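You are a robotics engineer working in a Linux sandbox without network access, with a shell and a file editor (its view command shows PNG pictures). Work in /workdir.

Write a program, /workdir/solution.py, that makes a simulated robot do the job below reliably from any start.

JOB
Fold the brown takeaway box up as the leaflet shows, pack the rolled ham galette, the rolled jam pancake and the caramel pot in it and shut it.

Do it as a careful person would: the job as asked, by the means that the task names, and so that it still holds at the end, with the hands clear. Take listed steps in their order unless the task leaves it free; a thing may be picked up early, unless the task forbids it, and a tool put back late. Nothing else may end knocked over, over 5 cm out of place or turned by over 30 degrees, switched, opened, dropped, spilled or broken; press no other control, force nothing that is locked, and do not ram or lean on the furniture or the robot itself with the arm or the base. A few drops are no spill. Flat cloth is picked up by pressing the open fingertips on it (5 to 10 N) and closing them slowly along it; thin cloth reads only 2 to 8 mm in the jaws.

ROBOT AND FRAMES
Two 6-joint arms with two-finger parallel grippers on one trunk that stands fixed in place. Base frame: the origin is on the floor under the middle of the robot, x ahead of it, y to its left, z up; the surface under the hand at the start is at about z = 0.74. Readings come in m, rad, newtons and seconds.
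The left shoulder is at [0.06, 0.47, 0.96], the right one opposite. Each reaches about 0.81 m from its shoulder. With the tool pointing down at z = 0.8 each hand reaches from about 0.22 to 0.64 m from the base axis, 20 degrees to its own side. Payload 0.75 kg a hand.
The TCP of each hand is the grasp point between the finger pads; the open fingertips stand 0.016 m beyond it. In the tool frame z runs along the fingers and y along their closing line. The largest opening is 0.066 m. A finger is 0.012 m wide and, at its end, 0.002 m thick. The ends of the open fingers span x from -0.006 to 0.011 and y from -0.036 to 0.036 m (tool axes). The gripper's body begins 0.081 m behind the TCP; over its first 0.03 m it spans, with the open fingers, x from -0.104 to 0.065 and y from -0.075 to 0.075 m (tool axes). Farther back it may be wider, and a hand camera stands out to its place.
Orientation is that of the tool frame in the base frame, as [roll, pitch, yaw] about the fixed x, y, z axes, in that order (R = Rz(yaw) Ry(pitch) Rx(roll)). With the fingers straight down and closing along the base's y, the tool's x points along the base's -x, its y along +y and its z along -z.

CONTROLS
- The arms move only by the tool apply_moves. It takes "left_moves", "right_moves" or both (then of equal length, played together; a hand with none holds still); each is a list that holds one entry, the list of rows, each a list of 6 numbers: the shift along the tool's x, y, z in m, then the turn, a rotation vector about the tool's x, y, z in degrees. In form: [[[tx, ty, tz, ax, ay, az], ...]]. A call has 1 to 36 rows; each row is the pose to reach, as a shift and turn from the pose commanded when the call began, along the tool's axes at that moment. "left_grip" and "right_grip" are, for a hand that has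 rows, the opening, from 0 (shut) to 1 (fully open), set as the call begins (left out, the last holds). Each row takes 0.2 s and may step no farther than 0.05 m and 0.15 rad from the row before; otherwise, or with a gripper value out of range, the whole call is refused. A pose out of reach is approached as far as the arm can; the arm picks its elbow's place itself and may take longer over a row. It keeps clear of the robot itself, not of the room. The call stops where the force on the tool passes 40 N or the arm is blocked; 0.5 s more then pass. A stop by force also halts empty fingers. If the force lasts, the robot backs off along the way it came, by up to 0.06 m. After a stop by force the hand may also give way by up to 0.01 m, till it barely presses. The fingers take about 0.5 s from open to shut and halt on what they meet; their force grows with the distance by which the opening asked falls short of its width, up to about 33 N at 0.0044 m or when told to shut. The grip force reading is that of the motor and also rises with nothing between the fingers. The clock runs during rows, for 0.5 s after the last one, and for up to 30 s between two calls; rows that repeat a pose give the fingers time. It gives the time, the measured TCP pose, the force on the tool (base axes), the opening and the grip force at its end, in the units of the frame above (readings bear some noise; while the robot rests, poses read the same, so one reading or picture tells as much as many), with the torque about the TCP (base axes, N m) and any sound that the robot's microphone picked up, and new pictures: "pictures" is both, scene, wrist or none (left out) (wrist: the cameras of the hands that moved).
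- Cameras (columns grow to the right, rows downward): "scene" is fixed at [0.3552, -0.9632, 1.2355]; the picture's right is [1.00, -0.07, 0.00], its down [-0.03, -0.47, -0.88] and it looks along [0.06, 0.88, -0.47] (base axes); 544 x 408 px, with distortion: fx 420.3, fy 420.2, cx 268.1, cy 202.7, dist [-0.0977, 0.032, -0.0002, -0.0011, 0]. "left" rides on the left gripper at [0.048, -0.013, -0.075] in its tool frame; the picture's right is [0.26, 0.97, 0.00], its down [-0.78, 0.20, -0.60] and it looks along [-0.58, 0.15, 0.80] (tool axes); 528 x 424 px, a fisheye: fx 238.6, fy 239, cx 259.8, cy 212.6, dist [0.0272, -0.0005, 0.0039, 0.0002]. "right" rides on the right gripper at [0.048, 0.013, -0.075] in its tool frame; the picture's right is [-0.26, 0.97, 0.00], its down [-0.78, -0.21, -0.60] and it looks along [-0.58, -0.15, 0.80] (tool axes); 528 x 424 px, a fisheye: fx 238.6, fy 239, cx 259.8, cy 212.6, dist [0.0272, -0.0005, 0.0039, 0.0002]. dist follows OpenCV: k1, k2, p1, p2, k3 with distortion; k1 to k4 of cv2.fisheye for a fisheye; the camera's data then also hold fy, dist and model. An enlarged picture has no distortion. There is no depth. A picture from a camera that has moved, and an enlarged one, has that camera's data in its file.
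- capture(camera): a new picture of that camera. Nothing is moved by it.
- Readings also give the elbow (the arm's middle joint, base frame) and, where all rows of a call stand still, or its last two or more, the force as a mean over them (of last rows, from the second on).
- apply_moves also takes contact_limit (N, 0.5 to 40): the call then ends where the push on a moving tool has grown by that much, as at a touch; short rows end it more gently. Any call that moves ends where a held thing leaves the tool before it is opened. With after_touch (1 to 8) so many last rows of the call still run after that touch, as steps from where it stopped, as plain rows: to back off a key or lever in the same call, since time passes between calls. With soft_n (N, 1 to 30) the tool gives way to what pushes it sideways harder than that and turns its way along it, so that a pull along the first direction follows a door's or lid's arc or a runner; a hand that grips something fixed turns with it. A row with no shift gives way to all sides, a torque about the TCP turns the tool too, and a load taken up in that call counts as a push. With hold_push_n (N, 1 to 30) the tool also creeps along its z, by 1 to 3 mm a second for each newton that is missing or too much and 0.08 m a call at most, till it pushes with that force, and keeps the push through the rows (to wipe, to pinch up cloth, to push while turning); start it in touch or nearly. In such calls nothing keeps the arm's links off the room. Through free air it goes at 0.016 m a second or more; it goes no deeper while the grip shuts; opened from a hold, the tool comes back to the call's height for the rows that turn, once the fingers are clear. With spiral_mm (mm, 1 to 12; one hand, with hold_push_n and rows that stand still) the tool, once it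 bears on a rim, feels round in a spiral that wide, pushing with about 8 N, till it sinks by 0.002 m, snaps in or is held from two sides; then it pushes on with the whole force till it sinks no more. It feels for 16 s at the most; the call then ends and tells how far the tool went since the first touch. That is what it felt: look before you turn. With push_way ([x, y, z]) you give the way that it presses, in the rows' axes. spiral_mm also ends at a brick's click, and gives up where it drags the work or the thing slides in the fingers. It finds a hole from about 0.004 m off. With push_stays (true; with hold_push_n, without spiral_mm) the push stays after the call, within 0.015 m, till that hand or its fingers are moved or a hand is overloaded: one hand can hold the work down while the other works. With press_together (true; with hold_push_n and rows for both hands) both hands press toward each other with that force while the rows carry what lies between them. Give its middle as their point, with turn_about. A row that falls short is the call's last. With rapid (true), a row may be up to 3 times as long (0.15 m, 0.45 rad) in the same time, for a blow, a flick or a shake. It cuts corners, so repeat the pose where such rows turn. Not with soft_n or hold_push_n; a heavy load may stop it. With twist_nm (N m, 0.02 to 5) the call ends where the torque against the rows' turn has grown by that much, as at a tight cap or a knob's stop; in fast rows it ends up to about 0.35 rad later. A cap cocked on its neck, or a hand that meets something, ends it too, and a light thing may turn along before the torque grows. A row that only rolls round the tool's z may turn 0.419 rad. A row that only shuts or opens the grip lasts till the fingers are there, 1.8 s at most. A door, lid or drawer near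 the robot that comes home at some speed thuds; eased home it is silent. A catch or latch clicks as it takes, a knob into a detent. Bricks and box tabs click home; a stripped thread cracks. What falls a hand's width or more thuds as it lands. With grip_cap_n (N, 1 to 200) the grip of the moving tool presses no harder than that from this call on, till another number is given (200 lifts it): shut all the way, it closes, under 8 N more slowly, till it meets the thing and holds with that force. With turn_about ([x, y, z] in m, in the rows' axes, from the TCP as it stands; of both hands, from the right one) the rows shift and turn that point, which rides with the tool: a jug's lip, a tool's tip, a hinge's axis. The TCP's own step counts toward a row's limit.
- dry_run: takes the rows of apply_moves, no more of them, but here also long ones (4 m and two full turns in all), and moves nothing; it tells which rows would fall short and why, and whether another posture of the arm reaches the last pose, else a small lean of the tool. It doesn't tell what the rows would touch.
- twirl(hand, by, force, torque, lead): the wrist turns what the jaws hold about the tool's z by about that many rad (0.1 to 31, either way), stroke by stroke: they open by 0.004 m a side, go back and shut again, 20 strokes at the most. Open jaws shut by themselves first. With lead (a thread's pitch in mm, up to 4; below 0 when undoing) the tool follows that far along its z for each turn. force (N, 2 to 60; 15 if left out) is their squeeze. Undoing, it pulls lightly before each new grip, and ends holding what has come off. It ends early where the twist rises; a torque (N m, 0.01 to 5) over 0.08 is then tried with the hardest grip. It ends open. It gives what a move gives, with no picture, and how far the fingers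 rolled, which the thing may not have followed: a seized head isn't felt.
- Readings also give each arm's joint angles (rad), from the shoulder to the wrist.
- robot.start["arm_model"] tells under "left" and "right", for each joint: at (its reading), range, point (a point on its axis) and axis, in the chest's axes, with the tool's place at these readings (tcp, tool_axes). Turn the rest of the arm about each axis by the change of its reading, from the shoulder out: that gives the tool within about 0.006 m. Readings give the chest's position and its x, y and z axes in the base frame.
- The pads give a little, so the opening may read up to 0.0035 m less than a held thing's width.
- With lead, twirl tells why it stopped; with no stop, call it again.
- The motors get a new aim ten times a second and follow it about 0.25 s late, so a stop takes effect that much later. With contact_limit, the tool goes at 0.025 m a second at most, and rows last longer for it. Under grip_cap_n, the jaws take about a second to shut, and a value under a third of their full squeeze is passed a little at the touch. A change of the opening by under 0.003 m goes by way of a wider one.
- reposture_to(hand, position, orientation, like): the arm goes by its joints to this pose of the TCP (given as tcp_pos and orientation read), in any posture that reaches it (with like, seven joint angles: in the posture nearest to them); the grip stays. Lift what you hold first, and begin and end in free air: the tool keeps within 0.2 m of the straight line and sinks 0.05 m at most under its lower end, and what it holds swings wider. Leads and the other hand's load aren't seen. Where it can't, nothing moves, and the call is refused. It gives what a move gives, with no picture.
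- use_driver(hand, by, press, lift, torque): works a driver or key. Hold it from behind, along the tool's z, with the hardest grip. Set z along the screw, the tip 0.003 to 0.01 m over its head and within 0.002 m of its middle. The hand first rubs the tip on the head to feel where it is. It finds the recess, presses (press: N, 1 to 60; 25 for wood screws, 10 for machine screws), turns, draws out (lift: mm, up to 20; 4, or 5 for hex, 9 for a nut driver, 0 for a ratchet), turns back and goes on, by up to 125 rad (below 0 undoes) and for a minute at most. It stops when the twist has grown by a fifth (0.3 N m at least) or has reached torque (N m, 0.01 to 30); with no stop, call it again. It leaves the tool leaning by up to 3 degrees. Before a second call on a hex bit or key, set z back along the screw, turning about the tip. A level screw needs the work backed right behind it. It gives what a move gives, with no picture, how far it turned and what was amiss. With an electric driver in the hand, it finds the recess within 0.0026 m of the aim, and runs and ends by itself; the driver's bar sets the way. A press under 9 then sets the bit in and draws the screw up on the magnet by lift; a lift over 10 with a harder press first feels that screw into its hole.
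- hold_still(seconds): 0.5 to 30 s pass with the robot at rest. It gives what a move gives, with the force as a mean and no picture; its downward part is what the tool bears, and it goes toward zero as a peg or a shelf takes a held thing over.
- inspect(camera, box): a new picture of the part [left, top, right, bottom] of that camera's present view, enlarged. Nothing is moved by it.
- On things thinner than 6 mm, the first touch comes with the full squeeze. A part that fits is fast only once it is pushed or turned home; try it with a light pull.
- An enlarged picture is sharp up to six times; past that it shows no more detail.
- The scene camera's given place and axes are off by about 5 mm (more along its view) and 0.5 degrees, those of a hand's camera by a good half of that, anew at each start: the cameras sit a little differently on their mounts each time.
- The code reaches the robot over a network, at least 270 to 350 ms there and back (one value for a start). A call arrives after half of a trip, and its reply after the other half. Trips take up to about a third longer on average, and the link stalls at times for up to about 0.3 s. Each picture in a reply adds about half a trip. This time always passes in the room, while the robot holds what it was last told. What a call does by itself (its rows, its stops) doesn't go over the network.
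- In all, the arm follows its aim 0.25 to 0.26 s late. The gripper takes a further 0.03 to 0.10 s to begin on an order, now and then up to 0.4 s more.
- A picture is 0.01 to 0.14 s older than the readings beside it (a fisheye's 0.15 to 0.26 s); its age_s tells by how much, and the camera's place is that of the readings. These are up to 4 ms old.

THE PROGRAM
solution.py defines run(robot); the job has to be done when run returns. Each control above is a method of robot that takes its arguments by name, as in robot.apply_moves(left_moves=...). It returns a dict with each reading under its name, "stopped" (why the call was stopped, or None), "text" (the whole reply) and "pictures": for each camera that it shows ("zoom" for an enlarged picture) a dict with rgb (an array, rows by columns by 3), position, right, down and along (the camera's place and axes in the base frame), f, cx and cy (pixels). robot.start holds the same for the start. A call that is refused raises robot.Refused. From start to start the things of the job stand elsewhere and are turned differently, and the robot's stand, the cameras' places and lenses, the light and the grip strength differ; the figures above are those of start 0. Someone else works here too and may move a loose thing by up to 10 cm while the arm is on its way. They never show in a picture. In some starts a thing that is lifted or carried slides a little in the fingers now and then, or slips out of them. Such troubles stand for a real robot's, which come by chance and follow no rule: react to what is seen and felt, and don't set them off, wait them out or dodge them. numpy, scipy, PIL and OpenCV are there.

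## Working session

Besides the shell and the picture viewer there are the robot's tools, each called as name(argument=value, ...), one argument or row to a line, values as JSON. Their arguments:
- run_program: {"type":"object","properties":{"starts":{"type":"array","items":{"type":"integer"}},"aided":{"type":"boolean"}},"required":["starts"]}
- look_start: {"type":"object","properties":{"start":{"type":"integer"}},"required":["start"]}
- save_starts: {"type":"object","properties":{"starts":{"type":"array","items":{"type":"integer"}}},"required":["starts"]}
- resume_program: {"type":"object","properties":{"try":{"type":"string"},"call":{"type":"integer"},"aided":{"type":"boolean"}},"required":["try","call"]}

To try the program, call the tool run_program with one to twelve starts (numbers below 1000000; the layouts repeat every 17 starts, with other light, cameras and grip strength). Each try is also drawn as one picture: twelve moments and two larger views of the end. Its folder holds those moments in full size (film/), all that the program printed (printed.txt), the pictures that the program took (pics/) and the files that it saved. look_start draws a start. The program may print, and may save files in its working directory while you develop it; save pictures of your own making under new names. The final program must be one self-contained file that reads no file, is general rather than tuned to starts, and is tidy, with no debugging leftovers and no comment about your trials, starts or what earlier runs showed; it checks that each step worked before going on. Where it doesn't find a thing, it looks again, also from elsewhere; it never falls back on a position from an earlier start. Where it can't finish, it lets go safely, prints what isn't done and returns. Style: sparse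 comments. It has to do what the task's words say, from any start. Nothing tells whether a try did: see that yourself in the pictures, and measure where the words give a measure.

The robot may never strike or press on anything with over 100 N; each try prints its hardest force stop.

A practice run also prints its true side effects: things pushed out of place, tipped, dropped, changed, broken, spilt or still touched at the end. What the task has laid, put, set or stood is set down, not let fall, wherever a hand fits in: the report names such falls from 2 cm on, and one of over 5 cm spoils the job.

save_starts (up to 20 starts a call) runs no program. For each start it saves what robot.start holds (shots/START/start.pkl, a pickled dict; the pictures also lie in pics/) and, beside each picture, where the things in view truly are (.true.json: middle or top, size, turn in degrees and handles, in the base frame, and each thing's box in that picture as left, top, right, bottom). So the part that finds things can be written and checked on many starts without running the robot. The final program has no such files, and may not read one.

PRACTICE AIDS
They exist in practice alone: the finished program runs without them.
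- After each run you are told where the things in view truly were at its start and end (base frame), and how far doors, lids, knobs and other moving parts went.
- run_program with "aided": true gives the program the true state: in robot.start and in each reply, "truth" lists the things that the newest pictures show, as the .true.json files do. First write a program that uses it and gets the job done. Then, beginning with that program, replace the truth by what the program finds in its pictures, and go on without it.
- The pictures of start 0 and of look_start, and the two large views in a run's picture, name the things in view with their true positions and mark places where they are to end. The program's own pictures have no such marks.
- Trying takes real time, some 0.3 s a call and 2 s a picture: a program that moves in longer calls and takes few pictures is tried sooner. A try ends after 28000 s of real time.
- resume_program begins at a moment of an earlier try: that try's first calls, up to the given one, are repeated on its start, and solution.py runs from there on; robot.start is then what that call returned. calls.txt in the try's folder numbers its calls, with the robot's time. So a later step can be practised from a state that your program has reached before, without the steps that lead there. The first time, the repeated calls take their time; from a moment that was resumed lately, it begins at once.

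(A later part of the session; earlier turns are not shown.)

View /tmp/m.png

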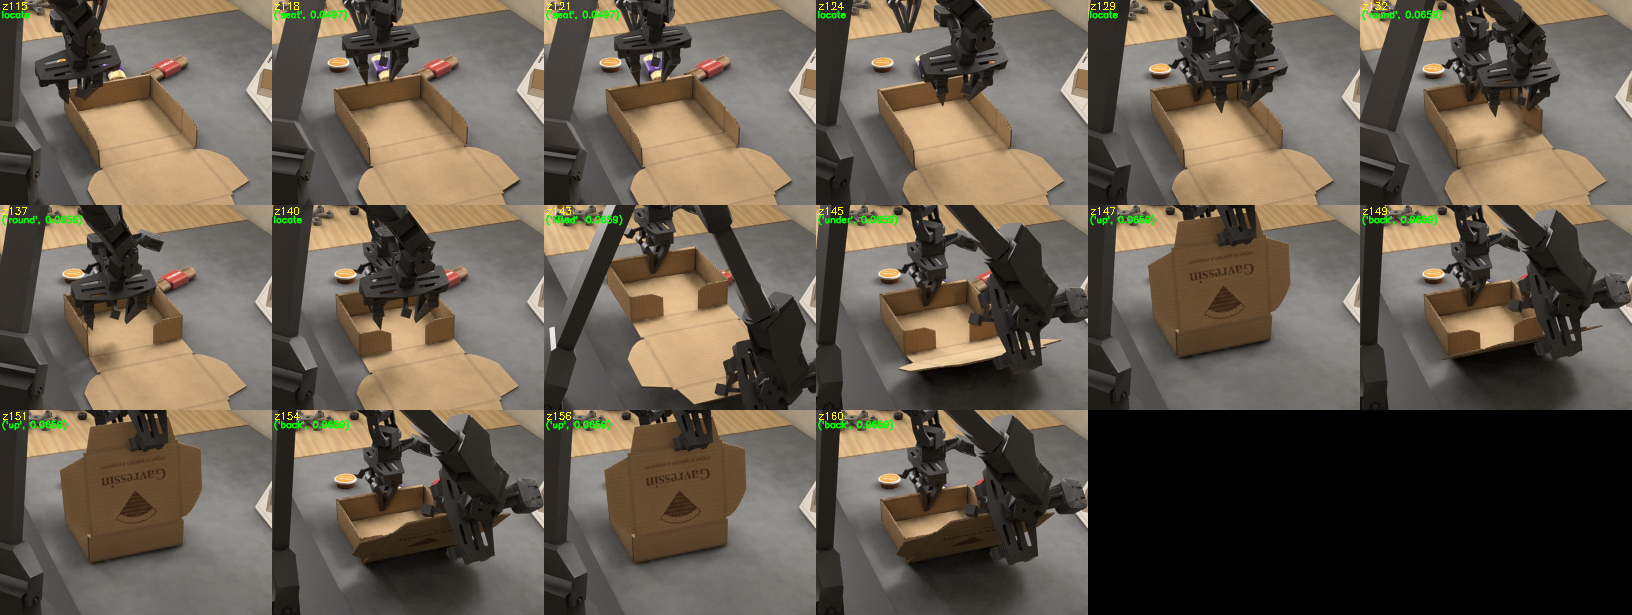

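```bash
cd /workdir && cat core.py
```

```text
import re

import cv2
import numpy as np
from scipy.optimize import least_squares
from scipy.spatial.transform import Rotation

HANDS = ("left", "right")
UP = np.array([0.0, 0.0, 1.0])
OPENING = 0.066
TIP = np.array([0.0025, 0.0, 0.016])
STIFFNESS = np.array([350.0, 250.0, 250.0, 80.0, 110.0, 30.0])


class Failed(Exception):
    pass


class Stopped(Failed):
    pass


def unit(v):
    v = np.asarray(v, float)
    return v / np.linalg.norm(v)


def rot(v):
    return cv2.Rodrigues(np.asarray(v, float))[0]


def log(R):
    return Rotation.from_matrix(R).as_rotvec()


def rx(a):
    c, s = np.cos(a), np.sin(a)
    return np.array([[1, 0, 0], [0, c, -s], [0, s, c]])


def ry(a):
    c, s = np.cos(a), np.sin(a)
    return np.array([[c, 0, s], [0, 1, 0], [-s, 0, c]])


def rz(a):
    c, s = np.cos(a), np.sin(a)
    return np.array([[c, -s, 0], [s, c, 0], [0, 0, 1]])


def frame(z, y):
    z = unit(z)
    y = unit(y - z * (z @ y))
    return np.column_stack([np.cross(y, z), y, z])


def read_pose(reply, hand):
    R = Rotation.from_euler("xyz", reply[hand + "_orientation"]).as_matrix()
    return np.array(reply[hand + "_tcp_pos"], float), R


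def hand_balls():
    """Spheres (tool frame) that cover the gripper's body, its cameras and the wrist."""
    balls = [(x, y, -93, 14) for x in (-8, 8) for y in range(-63, 64, 18)]
    balls += [(0, 0, z, 36) for z in range(-125, -215, -25)]
    balls += [(50, y, -82, 18) for y in (-12, 12)]
    balls += [(x, y, -115, 22) for x in (-45, -68, -90) for y in (-6, 6)]
    return np.array(balls) / 1000


def finger_balls():
    """Spheres that cover the finger on the tool's +y, from its pad outward."""
    balls = []
    for back in (6, 14, 24, 36, 50, 66, 82):
        r = min(1.5 + 0.47 * back, 26) / 2
        half = min(5.5 + 0.34 * back, 27)
        balls += [(x + 2.5 * (back < 40), r, 16 - back, r) for x in (r - half, 0, half - r)]
    return np.array(balls) / 1000


BODY, FINGER = hand_balls(), finger_balls()


class Arm:
    """Kinematics, calibration and servo state of one arm."""

    def __init__(self, start, hand):
        model = start["arm_model"][hand]
        P = np.array(model["point"])
        self.hand = hand
        self.shoulder = P[1] + np.round(start["chest position"], 3)
        self.upper = np.linalg.norm(P[3] - P[1])
        self.fore = np.linalg.norm(P[5] - P[3])
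        self.tool = np.linalg.norm(model["tcp"] - P[5])
        out = unit((P[5] - P[1]) * [1, 1, 0])
        self.limits = np.delete(model["range"], 2, 0)
        self.bend = np.arctan2((P[3] - P[1]) @ out, (P[3] - P[1])[2]) - model["at"][1]
        # joint zeros (6), camera mount (6), arm base (6)
        self.cal = np.zeros(18)
        self.bias = np.zeros(6)
        self.width = start[hand + "_gripper_width"]
        self.resync(start)

    def resync(self, reply):
        self.cmd = read_pose(reply, self.hand)
        self.aim = self.q = self.ik(*self.cmd)
        self.way = np.zeros(6)
        self.push = np.zeros(3)

    def chain(self, q):
        A = rz(q[0])
        elbow = self.shoulder + A @ ry(q[1] + self.bend)[:, 2] * self.upper
        F = A @ ry(q[1] + q[2])
        wrist = elbow + F[:, 2] * self.fore
        R = F @ rz(q[3]) @ ry(q[4]) @ rz(q[5])
        return wrist + R[:, 2] * self.tool, R, elbow, wrist

    def ik(self, p, R):
        a, b = self.upper, self.fore
        d = p - R[:, 2] * self.tool - self.shoulder
        drop = np.arccos(d[2] / np.linalg.norm(d))
        L = min(np.linalg.norm(d), a + b - 1e-5)
        upper = drop - np.arccos((a * a + L * L - b * b) / (2 * a * L))
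        fore = drop + np.arccos((b * b + L * L - a * a) / (2 * b * L))
        waist = np.arctan2(d[1], d[0])
        M = (rz(waist) @ ry(fore)).T @ R
        return np.array([waist, upper - self.bend, fore - upper + self.bend, np.arctan2(M[1, 2], M[0, 2]),
                         np.arccos(np.clip(M[2, 2], -1, 1)), np.arctan2(M[2, 1], -M[2, 0])])

    def pose(self, q=None, cal=None):
        """Where the TCP truly is at these joint readings."""
        cal = self.cal if cal is None else cal
        p, R = self.chain((self.q if q is None else q) + cal[:6])[:2]
        B = rot(cal[12:15])
        return B @ (p - self.shoulder) + self.shoulder + cal[15:], B @ R

    def tip(self, q=None):
        p, R = self.pose(q)
        return p + R @ TIP

    def solve(self, p, R):
        B = rot(self.cal[12:15]).T
        return self.ik(B @ (p - self.shoulder - self.cal[15:]) + self.shoulder, B @ R) - self.cal[:6]

    def balls(self, q, width):
        p, R = self.pose(q)
        finger = FINGER + [0, width / 2, 0, 0]
        hand = np.vstack([finger, finger * [1, -1, 1, 1], BODY])
        hand[:, :3] = hand[:, :3] @ R.T + p
        elbow, wrist = self.chain(q + self.cal[:6])[2:]
        return np.vstack([hand, np.column_stack([np.linspace(elbow, wrist, 9), np.full(9, 0.036)])])

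    def room(self, q):
        """Least distance of the joints from their limits and from the stretched elbow."""
        return min((q - self.limits[:, 0]).min(), (self.limits[:, 1] - q).min(), q[2] - self.bend - 0.2)

    def lead(self, q, way):
        """How far the command has to run ahead of the joints against friction, sag and the push."""
        p, R, elbow, wrist = self.chain(q)
        out = rz(q[0])[:, 0]
        e, w, t = ((x - self.shoulder) @ out for x in (elbow, wrist, wrist + 0.07 * R[:, 2]))
        load = 9.8 * (0.91 * e + 0.375 * w + 0.75 * t)
        friction = np.array([2, 2 * load + 1, 8, 4, 5, 4])
        sag = np.array([0, -2 - 4.2 * max(load - 5.5, 0), 1.5 * (load - 5.5), 0, 0, 0])
        side = rz(q[0])[:, 1]
        F = rz(q[0]) @ ry(q[1] + q[2])
        axes = np.array([UP, side, side, F[:, 2], F @ rz(q[3])[:, 1], R[:, 2]])
        levers = p + R @ TIP - np.array([self.shoulder, self.shoulder, elbow, wrist, wrist, wrist])
        give = np.cross(axes, levers) @ self.push / STIFFNESS
        return 1e-3 * (friction * way + sag) + self.bias + give

    def order(self, q, push):
        self.way = np.clip(self.way + (q - self.aim) / 0.0015, -1, 1)
        self.aim, self.push = q, push
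        self.cmd = self.chain(q + self.lead(q, self.way))[:2]
        return self.cmd


class Hands:
    """Moves both arms along paths of true poses."""

    def __init__(self, robot):
        self.robot = robot
        self.arms = {h: Arm(robot.start, h) for h in HANDS}
        self.reply = robot.start

    def call(self, name, **args):
        reply = getattr(self.robot, name)(**args)
        if "left_tcp_pos" in reply:
            self.reply = reply
            for hand, arm in self.arms.items():
                arm.q = arm.ik(*read_pose(reply, hand))
        return reply

    def move(self, paths, step=0.02, turn=0.1, **args):
        """Straight lines through (position, axes[, push]); the hands pass their n-th poses together."""
        paths = {h: p if isinstance(p, list) else [p] for h, p in paths.items()}
        at = {h: (*a.pose(a.aim), a.push) for h, a in self.arms.items()}
        rows = {h: [] for h in paths}
        for i in range(max(map(len, paths.values()))):
            to = {h: (*p[min(i, len(p) - 1)], np.zeros(3))[:3] for h, p in paths.items()}
            legs = {h: (to[h][0] - at[h][0], log(at[h][1].T @ to[h][1]), to[h][2] - at[h][2]) for h in paths}
            n = max((np.linalg.norm(leg, axis=1) / [step, turn, 6.0]).max() for leg in legs.values())
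            n = max(1, int(np.ceil(n - 1e-6)))
            for h, (d, w, df) in legs.items():
                p, R, f = at[h]
                rows[h] += [(self.arms[h].solve(p + d * t, R @ rot(w * t)), f + df * t) for t in np.arange(1, n + 1) / n]
            at = to
        return self.play(rows, **args)

    def swing(self, goals, **args):
        """Straight lines of the fingertips through free air; the wrist turns by its joints."""
        ends = {h: self.arms[h].solve(*g[:2]) for h, g in goals.items()}
        tips = {h: (self.arms[h].tip(self.arms[h].aim), g[0] + g[1] @ TIP) for h, g in goals.items()}
        n = 2 + int(max(max(np.abs(ends[h] - self.arms[h].aim)[[0, 3, 4, 5]].sum() / 0.12,
                            np.linalg.norm(tips[h][1] - tips[h][0]) / 0.03) for h in goals))
        rows = {h: [] for h in goals}
        for h, (a, b) in tips.items():
            arm = self.arms[h]
            for t in np.append(np.arange(1, n) / n, [1 - 0.3 / n, 1]):
                R = arm.pose(arm.aim + (ends[h] - arm.aim) * t)[1]
                rows[h].append((arm.solve(a + (b - a) * t - R @ TIP, R), np.zeros(3)))
        return self.play(rows, free=True, **args)

    def play(self, rows, wait=0, free=False, grip=None, **args):
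        count = max(map(len, rows.values())) + wait
        rows = {h: r + [r[-1]] * (count - len(r)) for h, r in rows.items()}
        for h, r in rows.items():
            if min(self.arms[h].room(q) for q, _ in r) < 0:
                raise Failed(f"the {h} arm does not reach {min((q for q, _ in r), key=self.arms[h].room).round(2)}")
        begin = {h: self.arms[h].cmd for h in rows}
        orders = {h: [] for h in rows}
        for i in range(count):
            legs = {}
            for h in rows:
                p0, R0 = self.arms[h].cmd
                p, R = self.arms[h].order(*rows[h][i])
                legs[h] = p0, R0, p - p0, log(R0.T @ R)
            n = 1 + int(max((np.linalg.norm(leg[2:], axis=1) / [0.048, 0.145]).max() for leg in legs.values()))
            for h, (p0, R0, d, w) in legs.items():
                orders[h] += [(p0 + d * t, R0 @ rot(w * t)) for t in np.arange(1, n + 1) / n]
        for h, width in (grip or {}).items():
            self.arms[h].width = width
            args[h + "_grip"] = float(np.clip(width / OPENING, 0, 1))
        reply = self.send(begin, orders, **args)
        if free:
            for h in rows:
                arm = self.arms[h]
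                arm.bias += 0.6 * np.clip(arm.aim - arm.q, -0.012, 0.012)
        return reply

    def send(self, begin, orders, carrying=False, pictures=None, **args):
        """Card that leaves the fingers while it is folded is no reason to stop, unless it was being carried."""
        for _ in range(12):
            request = dict(args)
            last = max(map(len, orders.values())) <= 36
            if pictures and last:
                request["pictures"] = pictures
            for h, (p0, R0) in begin.items():
                request[h + "_moves"] = [[np.append(R0.T @ (p - p0), np.degrees(log(R0.T @ R))).tolist()
                                          for p, R in orders[h][:36]]]
            reply = self.call("apply_moves", **request)
            stop = reply["stopped"]
            if stop and "held thing" in stop and not carrying:
                row = re.search(r"row (\d+)", stop)
                done = max(int(row[1]) - 2, 0) if row else len(orders[h][:36]) - 1
                orders = {h: orders.get(h, [arm.cmd] * max(map(len, orders.values())))[done:] for h, arm in self.arms.items()}
                begin = {h: read_pose(reply, h) for h in HANDS}
            elif stop or "out of reach" in reply["text"]:
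                for h in HANDS if stop else orders:
                    self.arms[h].resync(reply)
                raise Stopped(stop or "a pose was out of reach")
            elif last:
                return reply
            else:
                begin = {h: o[35] for h, o in orders.items()}
                orders = {h: o[36:] for h, o in orders.items()}
        for arm in self.arms.values():
            arm.resync(reply)
        raise Stopped("a move kept stopping")

    def settle(self, *hands, tol=0.0012, tries=2):
        for _ in range(tries):
            off = [a for a in map(self.arms.get, hands) if np.linalg.norm(a.pose()[0] - a.pose(a.aim)[0]) > tol]
            if not off:
                return
            rows = {a.hand: [(a.aim, a.push)] for a in off}
            for a in off:
                a.aim = a.q
            self.play(rows, free=True, wait=1)
```

```bash
cd /workdir && cat steps.py && cat dev.py && cat exp.py && cat mk.sh last.sh
```

```text
U, V = np.eye(3)[:2]
rad = np.radians


def tool(jaws, lean_u=0.0, lean_v=0.0):
    """Fingers down and closing along the bearing `jaws`; the wrist leans toward +u and +v (degrees)."""
    upright = frame(-UP, rz(rad(jaws))[:, 0])
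    a, b = ry(rad(lean_u)), rx(-rad(lean_v))
    return (a @ b if abs(upright[0, 1]) > 0.7 else b @ a) @ upright


def finger(R, toward, width=OPENING):
    """The fingertip that lies on the given side, in the tool frame."""
    return TIP + [0, np.sign(R[:, 1] @ toward) * width / 2, 0]


def turned(point, axis, centre, degrees):
    return np.add(centre, rot(axis * rad(degrees)) @ np.subtract(point, centre))


def along_chain(start, way, lengths, angles):
    """End point and outward normal of panels that hinge one on the other."""
    p, total = np.array(start, float), 0.0
    for length, angle in zip(lengths, angles):
        total += rad(angle)
        p = p + length * (way * np.cos(total) + UP * np.sin(total))
    return p, way * np.sin(total) - UP * np.cos(total)


class Folder(Hands):
    def at(self, uvz, R, point=TIP, push=(0, 0, 0)):
        """The tool pose that puts a point of the tool at a place of the box frame (mm)."""
        B = rz(self.box[2])
        return np.array([*self.box[:2], 0.74]) + B @ uvz / 1000 - B @ R @ point, B @ R, B @ np.array(push, float)

    def rise(self, hand, height, **args):
        arm = self.arms[hand]
        p, R = arm.pose(arm.aim)
        self.move({hand: (p + UP * max(0.74 + height / 1000 - arm.tip(arm.aim)[2], 0), R)}, **args)

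    def press_floor(self, hand, u, v, R, force=13):
        self.swing({hand: self.at((u, v, 75), R)}, grip={hand: 0})
        self.move({hand: [self.at((u, v, z), R) for z in (20, 10, 5)] + [self.at((u, v, 3), R, push=-force * UP)]})

    def pinch_ear(self, s):
        """The outer finger shoves the back ear's edge, which puts the inner one over the slit beside the ear."""
        h, width = "right", 0.048
        outer = finger(tool(180), s * U, width)
        pose = lambda u, z, lean, force=0: self.at((s * (144.5 + u), -104, z), tool(180, s * lean), outer, -force * UP)
        self.swing({h: pose(5, 25, 5)}, grip={h: width}, grip_cap_n=200)
        self.move({h: pose(5, 7, 5)}, step=0.006, free=True)
        path = [pose(5, 0, 5, 2), pose(-2.5, 0, 5, 2), pose(-5, -0.5, 1, 3), pose(-5, -1.5, 0, 4)]
        self.move({h: path}, step=0.002, turn=0.02)
        self.move({h: path[-1]}, grip={h: 0.042}, wait=1)
        self.box = self.box - [*(rz(self.box[2]) @ U * s * 0.005)[:2], 0]
        self.mark("pinch", h)

    def drag(self, hand, goal, lift=0.004):
        arm = self.arms[hand]
        p, R = arm.pose()
        here = np.array([*self.box[:2], 0])
        path = []
        for t in np.linspace(0, 1, 6):
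            x, y, turn = (np.array(goal) - self.box) * t
            path.append((here + [x, y, lift] + rz(turn) @ (p - here), rz(turn) @ R))
        self.box = np.array(goal, float)
        self.move({hand: path + [(path[-1][0] - lift * UP, path[-1][1])]}, step=0.012, turn=0.06)

    def start_side(self, s):
        """Turns the pinched ear about its inner edge, in strokes, which leaves the side wall off the table."""
        h = "right"

        def pose(a, width=0.047, force=4):
            inner = finger(tool(180), -s * U, width)
            return self.at((s * 97.2, -104, -1 + 3 * np.sin(rad(a))), tool(180, -s * a), inner, -force * UP)

        for top in (30, 42):
            if top > 30:
                self.move({h: pose(0, 0.052)}, grip={h: 0.052}, turn=0.14, wait=1)
                self.move({h: pose(0)}, grip={h: 0.041}, wait=1)
            try:
                self.move({h: [pose(a) for a in np.arange(6, top + 1, 6)]}, turn=0.11)
            except Stopped:
                pass
            self.mark("top", h)
        self.move({h: pose(25, 0.058, 0)}, grip={h: 0.058}, turn=0.14)
        self.rise(h, 70)

    def fold_side(self, s):
        h, v = "right", -30

        def pose(a, force=1.0):
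            R = tool(180, -s * np.interp(a, [20, 60, 140], [3, 8, 0]), -25)
            edge, _ = along_chain((s * 94, v, 1.5), s * U, [53], [a])
            face, out = along_chain((s * 94, v, 1.5), s * U, [44], [a])
            p = edge - 9 * UP if a < 90 else face
            return self.at(p + 1.5 * out, R, finger(R, s * U), -out * force * (1 + a / 30))

        p, R, _ = pose(20)
        aside = p + rz(self.box[2]) @ U * s * 0.01
        self.swing({h: (aside + 0.05 * UP, R)}, grip={h: OPENING})
        self.move({h: [(aside, R)] + [pose(a) for a in np.linspace(20, 136, 13)]}, step=0.01, wait=1)
        self.mark("over", h, finger(tool(180), s * U))
        self.move({h: [pose(a, 0) for a in np.linspace(125, 60, 6)]})
        self.rise(h, 75)

    def take_side(self, hand, s, v, R):
        """Holds a side wall between the fingers, with a fingertip on the floor of the box."""
        self.swing({hand: self.at((s * 104, v, 75), R)}, grip={hand: 0.05})
        self.move({hand: self.at((s * 94, v, 12), R)}, step=0.012, free=True)
        self.move({hand: self.at((s * 94, v, 11), R)}, grip={hand: 0}, wait=3)
        self.move({hand: [self.at((s * 94, v, 6), R), self.at((s * 94, v, 4), R, push=-6 * UP)]}, step=0.003)

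    def fold_ear(self, hand, s, e, R, end):
        """One fingertip carries the ear round; then the jaws squeeze it against its side wall."""
        peg = finger(R, s * U)
        hinge = np.array([s * 94, e * 80.7, 40])

        def place(a, r=42):
            way = e * V * np.cos(rad(a)) - s * U * np.sin(rad(a))
            out = s * U * np.cos(rad(a)) + e * V * np.sin(rad(a))
            return hinge + r * way + out * np.interp(a, [-15, 0, 60, 120, 180], [20, 12, 9, 5, 1.5])

        self.swing({hand: self.at(place(-15) + 35 * UP, R, peg)}, grip={hand: OPENING})
        self.move({hand: [self.at(place(a), R, peg) for a in np.linspace(-15, end, 12)]}, step=0.01)
        self.mark("round", hand, peg)
        self.move({hand: [self.at(place(a), R, peg) for a in np.linspace(end - 15, 60, 5)]})
        self.rise(hand, 75)

    def raise_front(self):
        """The right hand lifts the box, the left one's lower finger gets under the front wall and stands it up."""
        h, u = "left", -72
        holder = self.arms["right"]
        p, Q = holder.pose(holder.aim)

        def pose(v, z, lean, push=(0, 0, 0)):
            R = tool(90, 0, lean)
            return self.at((u, v, z), R, finger(R, V), push)

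        def arc(a):
            point, out = along_chain((u, 84, 1.5), V, [45], [a])
            return pose(*(point + 1.5 * out)[1:], np.interp(a, [25, 70], [63, 45]), -4 * out)

        self.swing({h: pose(212, 70, 63)}, grip={h: OPENING})
        self.move({h: pose(212, 14, 63), "right": (p + 0.05 * UP, Q)})
        self.move({h: pose(132, 6, 63)}, step=0.012)
        self.mark("in", h, finger(tool(90), V))
        self.move({"right": [(p + 0.003 * UP, Q), (p, Q, -12 * UP)]}, step=0.01)
        self.mark("under", h, finger(tool(90), V))
        self.move({h: [arc(a) for a in np.linspace(12, 30, 4)]}, step=0.01)
        self.mark("30", h, finger(tool(90), V))
        self.move({h: [arc(a) for a in np.linspace(40, 90, 6)]}, step=0.01)
        self.mark("up", h, finger(tool(90), V))
        self.move({h: [pose(105, 42, 45), pose(125, 30, 45), pose(180, 80, 45), pose(215, 80, 45)]})

    def roll_front(self):
        h, u = "left", -15

        def pose(v, z, lean, width, push=(0, 0, 0)):
            R = tool(90, 0, lean)
            return self.at((u, v, z), R, finger(R, -V, width), push)

        def over(a, lean, width):
            point, out = along_chain((u, 84, 54.8), V, [45], [a])
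            return pose(*(point + 1.5 * out)[1:], lean, width, -5 * out)

        self.swing({h: pose(205, 75, 46, 0)}, grip={h: 0})
        self.move({h: [pose(v, z, 46, 0) for v, z in ((198, 36), (165, 42), (140, 58))]}, step=0.012)
        self.move({h: [pose(118, 79, 46, 0.058)] + [over(a, 46, 0.058) for a in (65, 80, 95, 110, 125, 140)] + [over(160, 34, 0.058)]}, grip={h: 0.058}, step=0.008)
        self.mark("curl", h, finger(tool(90), -V, 0.058))
        rock = [pose(35.5, 58, 22, 0.054, (0, -2, -6)), pose(37, 68, 26, 0.054, (0, -2, -4))]
        self.move({h: rock * 5 + [pose(35.5, 52, 20, 0.054, (0, -2, -6))]}, grip={h: 0.054}, step=0.003)
        self.mark("rocked", h, finger(tool(90), -V, 0.054))
        self.move({"right": self.at((-94, 0, 4), tool(180, -2, -28), push=-12 * UP)})
        self.mark("eased", h, finger(tool(90), -V, 0.054))
        for z, lean, width, down in ((40, 10, 0.047, 7), (28, 3, 0.039, 6), (22, 0, 0.029, 4), (20, -2, 0.018, 2)):
            self.move({h: pose(85.5 - 1000 * width * np.cos(rad(lean)), z, lean, width, (0, -4, -down))}, grip={h: width}, step=0.005)
            self.mark("roll", h, finger(tool(90), -V, width))
        self.move({h: pose(75.5, 20, -2, 0.01, -3 * V)}, grip={h: 0}, wait=2)
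        self.mark("shut", h)
        self.move({h: pose(75.5, 17, -2, 0.01, -12 * UP)}, wait=1)
        self.mark("pressed", h)
        self.move({h: pose(75.5, 20, 0, 0.01)}, grip={h: 0.04})
        self.rise(h, 75)

    def seat_front(self):
        h, R = "right", tool(180, 0, -15)
        self.swing({h: self.at((0, 78, 75), R)}, grip={h: 0.05})
        for f in (12, 22):
            self.move({h: [self.at((0, 78, 62), R), self.at((0, 78, 57), R, push=-f * UP)]}, step=0.004, wait=1)
            self.mark("seat", h)
            self.rise(h, 75)

    def take_front(self):
        h, R = "left", tool(90)
        self.swing({h: self.at((0, 80.7, 80), R)}, grip={h: 0.036})
        self.move({h: self.at((0, 80.7, 14), R)}, step=0.012, free=True)
        self.move({h: self.at((0, 80.7, 13), R)}, grip={h: 0}, wait=3)

    def raise_back(self):
        h, R = "right", tool(90, 0, -45)
        lower = finger(R, -V)
        holder = self.arms["left"]
        p, Q = holder.pose(holder.aim)

        def pose(a):
            point, out = along_chain((0, -84, 1.5), -V, [np.interp(a, [10, 50], [232, 205])], [a])
            return self.at(point + 1.5 * out, R, lower, -out)

        self.swing({h: self.at((0, -360, 60), R, lower)}, grip={h: OPENING})
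        self.move({h: self.at((0, -360, 18), R, lower), "left": (p + 0.075 * UP, Q)})
        self.mark("lifted", h, lower)
        self.move({h: [self.at((0, -315, 18), R, lower), pose(20), pose(25)], "left": [(p + 0.075 * UP, Q), (p + 0.003 * UP, Q), (p, Q, -5 * UP)]}, step=0.012)
        self.mark("under", h, lower)
        for wait in (1, 30, 60):
            self.move({h: [pose(a) for a in np.linspace(35, 98, 7)]})
            self.mark("up", h, lower)
            for _ in range(wait // 30):
                self.call("hold_still", seconds=30)
            self.move({h: [pose(a) for a in np.linspace(85, 30, 6)]})
            self.mark("back", h, lower)
import pickle, copy, os, re
np.set_printoptions(precision=4,suppress=True,linewidth=170)
SHORT={'front wall':'F','wall top':'T','inner wall':'I','right side':'Sn','left side':'Sp','right front ear':'EFn','left front ear':'EFp','back wall':'B','right back ear':'EBn','left back ear':'EBp','lid':'L','right lid wing':'Wn','left lid wing':'Wp','lid flap':'K'}
def angles(r):
    return {SHORT[x['name'][19:]]:round(x['now']) for x in r.get('truth') or [] if x['name'][19:] in SHORT}
def true_box(r):
    T={x['name'][19:]:x for x in r.get('truth') or [] if x['name'].startswith('brown')}
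    ref={'':(0,0),'front wall':(0,84),'right side':(-94,0),'left side':(94,0),'back wall':(0,-84)}
    ks=[k for k in ref if k in T]
    if len(ks)<2: return None
    A=np.array([complex(*ref[k]) for k in ks])*1e-3;B=np.array([complex(*T[k]['pivot' if k else 'centre'][:2]) for k in ks])
    a=np.angle(((B-B.mean())*np.conj(A-A.mean())).sum()); c=B.mean()-A.mean()*np.exp(1j*a)
    return np.array([c.real,c.imag,a])
class Dev(Folder):
    def __init__(s,robot):
        super().__init__(robot); s.log=[]; s.box=s.tbox=true_box(robot.start); s.n=0
    def call(s,name,**k):
        r=super().call(name,**k); s.n+=1
        b=true_box(r)
        if b is not None: s.tbox=b
        s.log.append((s.n,name,k,r,copy.deepcopy({h:a.__dict__ for h,a in s.arms.items()}),s.tbox))
        for l in r['text'].split('\n'):
            if 'out of reach' in l or not re.match(r'(left|right|chest|time|[0-9.]+ times)',l): print('   >>',l)
        return r
    def play(s,rows,**k):
        n=max(map(len,rows.values())); g=k.get('grip') or {}; m={}
        for i in range(n):
            Q={h:rows[h][min(i,len(rows[h])-1)][0] if h in rows else a.aim for h,a in s.arms.items()}
            Bs={h:a.balls(Q[h],max(a.width,g.get(h,0))) for h,a in s.arms.items()}
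            A,B=Bs.values(); c={'arms':(np.linalg.norm(A[:,None,:3]-B[:,:3],axis=2)-A[:,None,3]-B[:,3]).min()}
            for h in rows:
                A=Bs[h]; c[h[0]+'table']=(A[42:,2]-A[42:,3]).min()-0.743
                c[h[0]+'plat']=(np.hypot(np.maximum(A[:,0]-0.18,0),np.maximum(np.abs(A[:,2]-0.81)-0.02,0))-A[:,3]).min()
                c[h[0]+'room']=s.arms[h].room(Q[h])/4
            m={k_:min(v,m.get(k_,9)) for k_,v in c.items()}
        bad={k_:int(v*1e3) for k_,v in m.items() if v<0.015}
        if bad:
            import traceback
            print('  !!',s.n+1,[f.name+':'+f.line[:50] for f in traceback.extract_stack() if f.name not in('move','swing','play','run','<module>','settle')][-1],bad)
        if DRY and min(v for k_,v in m.items() if 'room' in k_)<0:
            for h in rows: print('     q',h,min((q for q,_ in rows[h]),key=s.arms[h].room).round(2)); s.arms[h].limits=s.arms[h].limits*9
            r=super().play(rows,**k)
            for h in rows: s.arms[h].limits=s.arms[h].limits/9
            return r
        return super().play(rows,**k)
    def resume(s,d,n):
        e=[x for x in pickle.load(open(f'/workdir/runs/{d}/log.pkl','rb')) if x[0]==n][0]; [s.arms[h].__dict__.update(e[4][h]) for h in HANDS]; s.box=s.tbox=e[5]; s.n=n
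        if DRY: s.robot.r={k:v for k,v in e[3].items() if k!='truth'}
        if e[3].get('stopped'): [a.resync(e[3]) for a in s.arms.values()]
    def mark(s,tag,h=None,pt=TIP,at=(0,-80,90),rad=0.25):
        s.zoom(at,rad,tag=(tag,s.reply[h+'_gripper_width']) if h else tag,h=h,pt=pt)
    def locate(s,tag='locate'):
        s.mark(tag)
        if not DRY: s.box=s.tbox
    def save(s): pickle.dump(s.log,open('log.pkl','wb'))
    def P(s,uvz,R,pt=TIP,f=(0,0,0)):
        B=rz(s.box[2]); R=B@R
        return np.array([*s.box[:2],0.74])+B@np.array(uvz)*1e-3-R@pt,R,B@np.array(f,float)
    def tip(s,h,pt=TIP):
        p,R=s.arms[h].pose(); return np.round(rz(s.tbox[2]).T@(p+R@pt-[*s.tbox[:2],0.74])*1e3,1)
    def zoom(s,uvz=(0,0,30),rad=0.2,tag='',h=None,pt=TIP):
        if DRY: return
        c=SCENE; d=s.P(uvz,np.eye(3),np.zeros(3))[0]-c['position']; z=d@c['along']
        u=d@c['right']/z*c['f']+c['cx']; v=d@c['down']/z*c['f']+c['cy']; k=rad/z*c['f']
        r=s.call('inspect',camera='scene',box=[int(max(0,u-k)),int(max(0,v-k*.75)),int(min(544,u+k)),int(min(408,v+k*.75))])
        im=r['pictures']['zoom']['rgb'][:,:,::-1].copy(); cv2.putText(im,str(tag),(3,35),0,0.6,(0,255,0),2); cv2.imwrite('z%03d.png'%s.n,im)
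        print('#%d t%.0f'%(s.n,s.reply['time']),tag,{k:v for k,v in angles(r).items() if v},'box',np.round(s.tbox*[1e3,1e3,57.3],1),*((s.tip(h,pt),s.reply[h+'_ft_force']) if h else ()))
DRY=bool(os.environ.get('DRY'))
class Fake:
    def __init__(s): s.start=pickle.load(open(f'/workdir/shots/{START}/start.pkl','rb')); s.r=dict(s.start)
    def __getattr__(s,name):
        def f(**k):
            s.r=dict(s.r,stopped=None,text='time')
            for h,a in s.b.arms.items():
                p,R=a.chain(a.aim)[:2]; s.r[h+'_tcp_pos']=p; s.r[h+'_orientation']=Rotation.from_matrix(R).as_euler('xyz'); s.r[h+'_gripper_width']=a.width; s.r[h+'_ft_force']=s.r[h+'_ft_torque']=[0,0,0]
            return s.r
        return f
def dry():
    r=Fake(); r.b=b=Dev(r); go(b)
def run(robot):
    global SCENE
    b=Dev(robot)
    SCENE=pickle.load(open(f'/workdir/shots/{START}/start.pkl','rb'))['pictures']['scene']
    import io,contextlib,traceback
    with open('out.txt','w') as f, contextlib.redirect_stdout(f):
        try: go(b)
        except Exception as e: print('EXC',repr(e),[f.name+':'+f.line[:60] for f in traceback.extract_tb(e.__traceback__) if f.name not in('run','move','play','call','_answer')])
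        finally: b.save()
rad=np.radians
def tool_old(az,tilt,yaz):
    """leaning by tilt with the wrist toward azimuth az; closing line toward yaz"""
    a=rad(az); return rot(np.array([-np.sin(a),np.cos(a),0])*rad(tilt))@frame(-UP,np.array([np.cos(rad(yaz)),np.sin(rad(yaz)),0]))
def wzoom(b,h,uvz,k=45,tag=''):
    if DRY: return {}
    a=b.arms[h]; p,R=a.pose(); sg=1 if h=='right' else -1
    d=R.T@(b.P(uvz,np.eye(3),np.zeros(3))[0]-p)-[0.048,0.013*sg,-0.075]
    x,y,z=d@[-0.26*sg,0.97,0],d@[-0.78,-0.205*sg,-0.6],d@[-0.58,-0.15*sg,0.8]; r=np.hypot(x,y); t=np.arctan2(r,z)
    u,v=260+243*t*x/r,212+243*t*y/r
    r=b.call('inspect',camera=h,box=[int(max(0,u-k)),int(max(0,v-k)),int(min(528,u+k)),int(min(424,v+k))])
    im=r['pictures']['zoom']['rgb'][:,:,::-1].copy(); cv2.putText(im,str(tag),(3,35),0,0.6,(0,255,0),2); cv2.imwrite('z%03d.png'%b.n,im)
    return {SHORT[x['name'][19:]]:x['now'] for x in r.get('truth') or [] if x['name'][19:] in SHORT and abs(x['now'])>0.15}
def hold_old(b,h,u,v,f,RH,z=3):
    b.swing({h:b.P((u,v,30),RH)},grip={h:0}); b.move({h:b.P((u,v,z+5),RH)},step=0.005,free=True)
    b.move({h:[b.P((u,v,z),RH),b.P((u,v,z),RH,f=(0,0,-f))]},step=0.003); print('hold',b.tip(h),b.reply[h+'_ft_force'])
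START=12
def go(b):
    b.resume('042_start12',110); h='right'
    b.swing({'left':b.at((0,220,110),tool(90,0,20))})
    b.drag(h,(0.365,-0.06,0)); b.move({h:b.arms[h].pose(b.arms[h].aim)},grip={h:0.03}); b.rise(h,75); b.locate()
    b.seat_front(); b.swing({h:b.at((0,-100,100),tool(180,0,-25))}); b.locate()
    b.take_front(); b.drag('left',(0.365,-0.03,0)); b.locate()
    for s in(1,-1): b.fold_ear(h,s,-1,tool(180,0,-25),160)
    b.locate()
    b.raise_back()
cd /workdir; cat core.py steps.py dev.py exp.py > solution.py; DRY=1 python3 -c "import solution; solution.dry()" 2>&1 | grep -E '!!|   q |Error|Failed|line |^D ' | cut -c1-200
rm -f /tmp/m.png; d=$(ls -dt /workdir/runs/*/ | head -1); echo $d; cat $d/out.txt | cut -c1-220; cd $d; ls z*.png >/dev/null 2>&1 && python3 /workdir/mont.py /tmp/m.png ${1:-3} ${2:-0.75} z*.png
```

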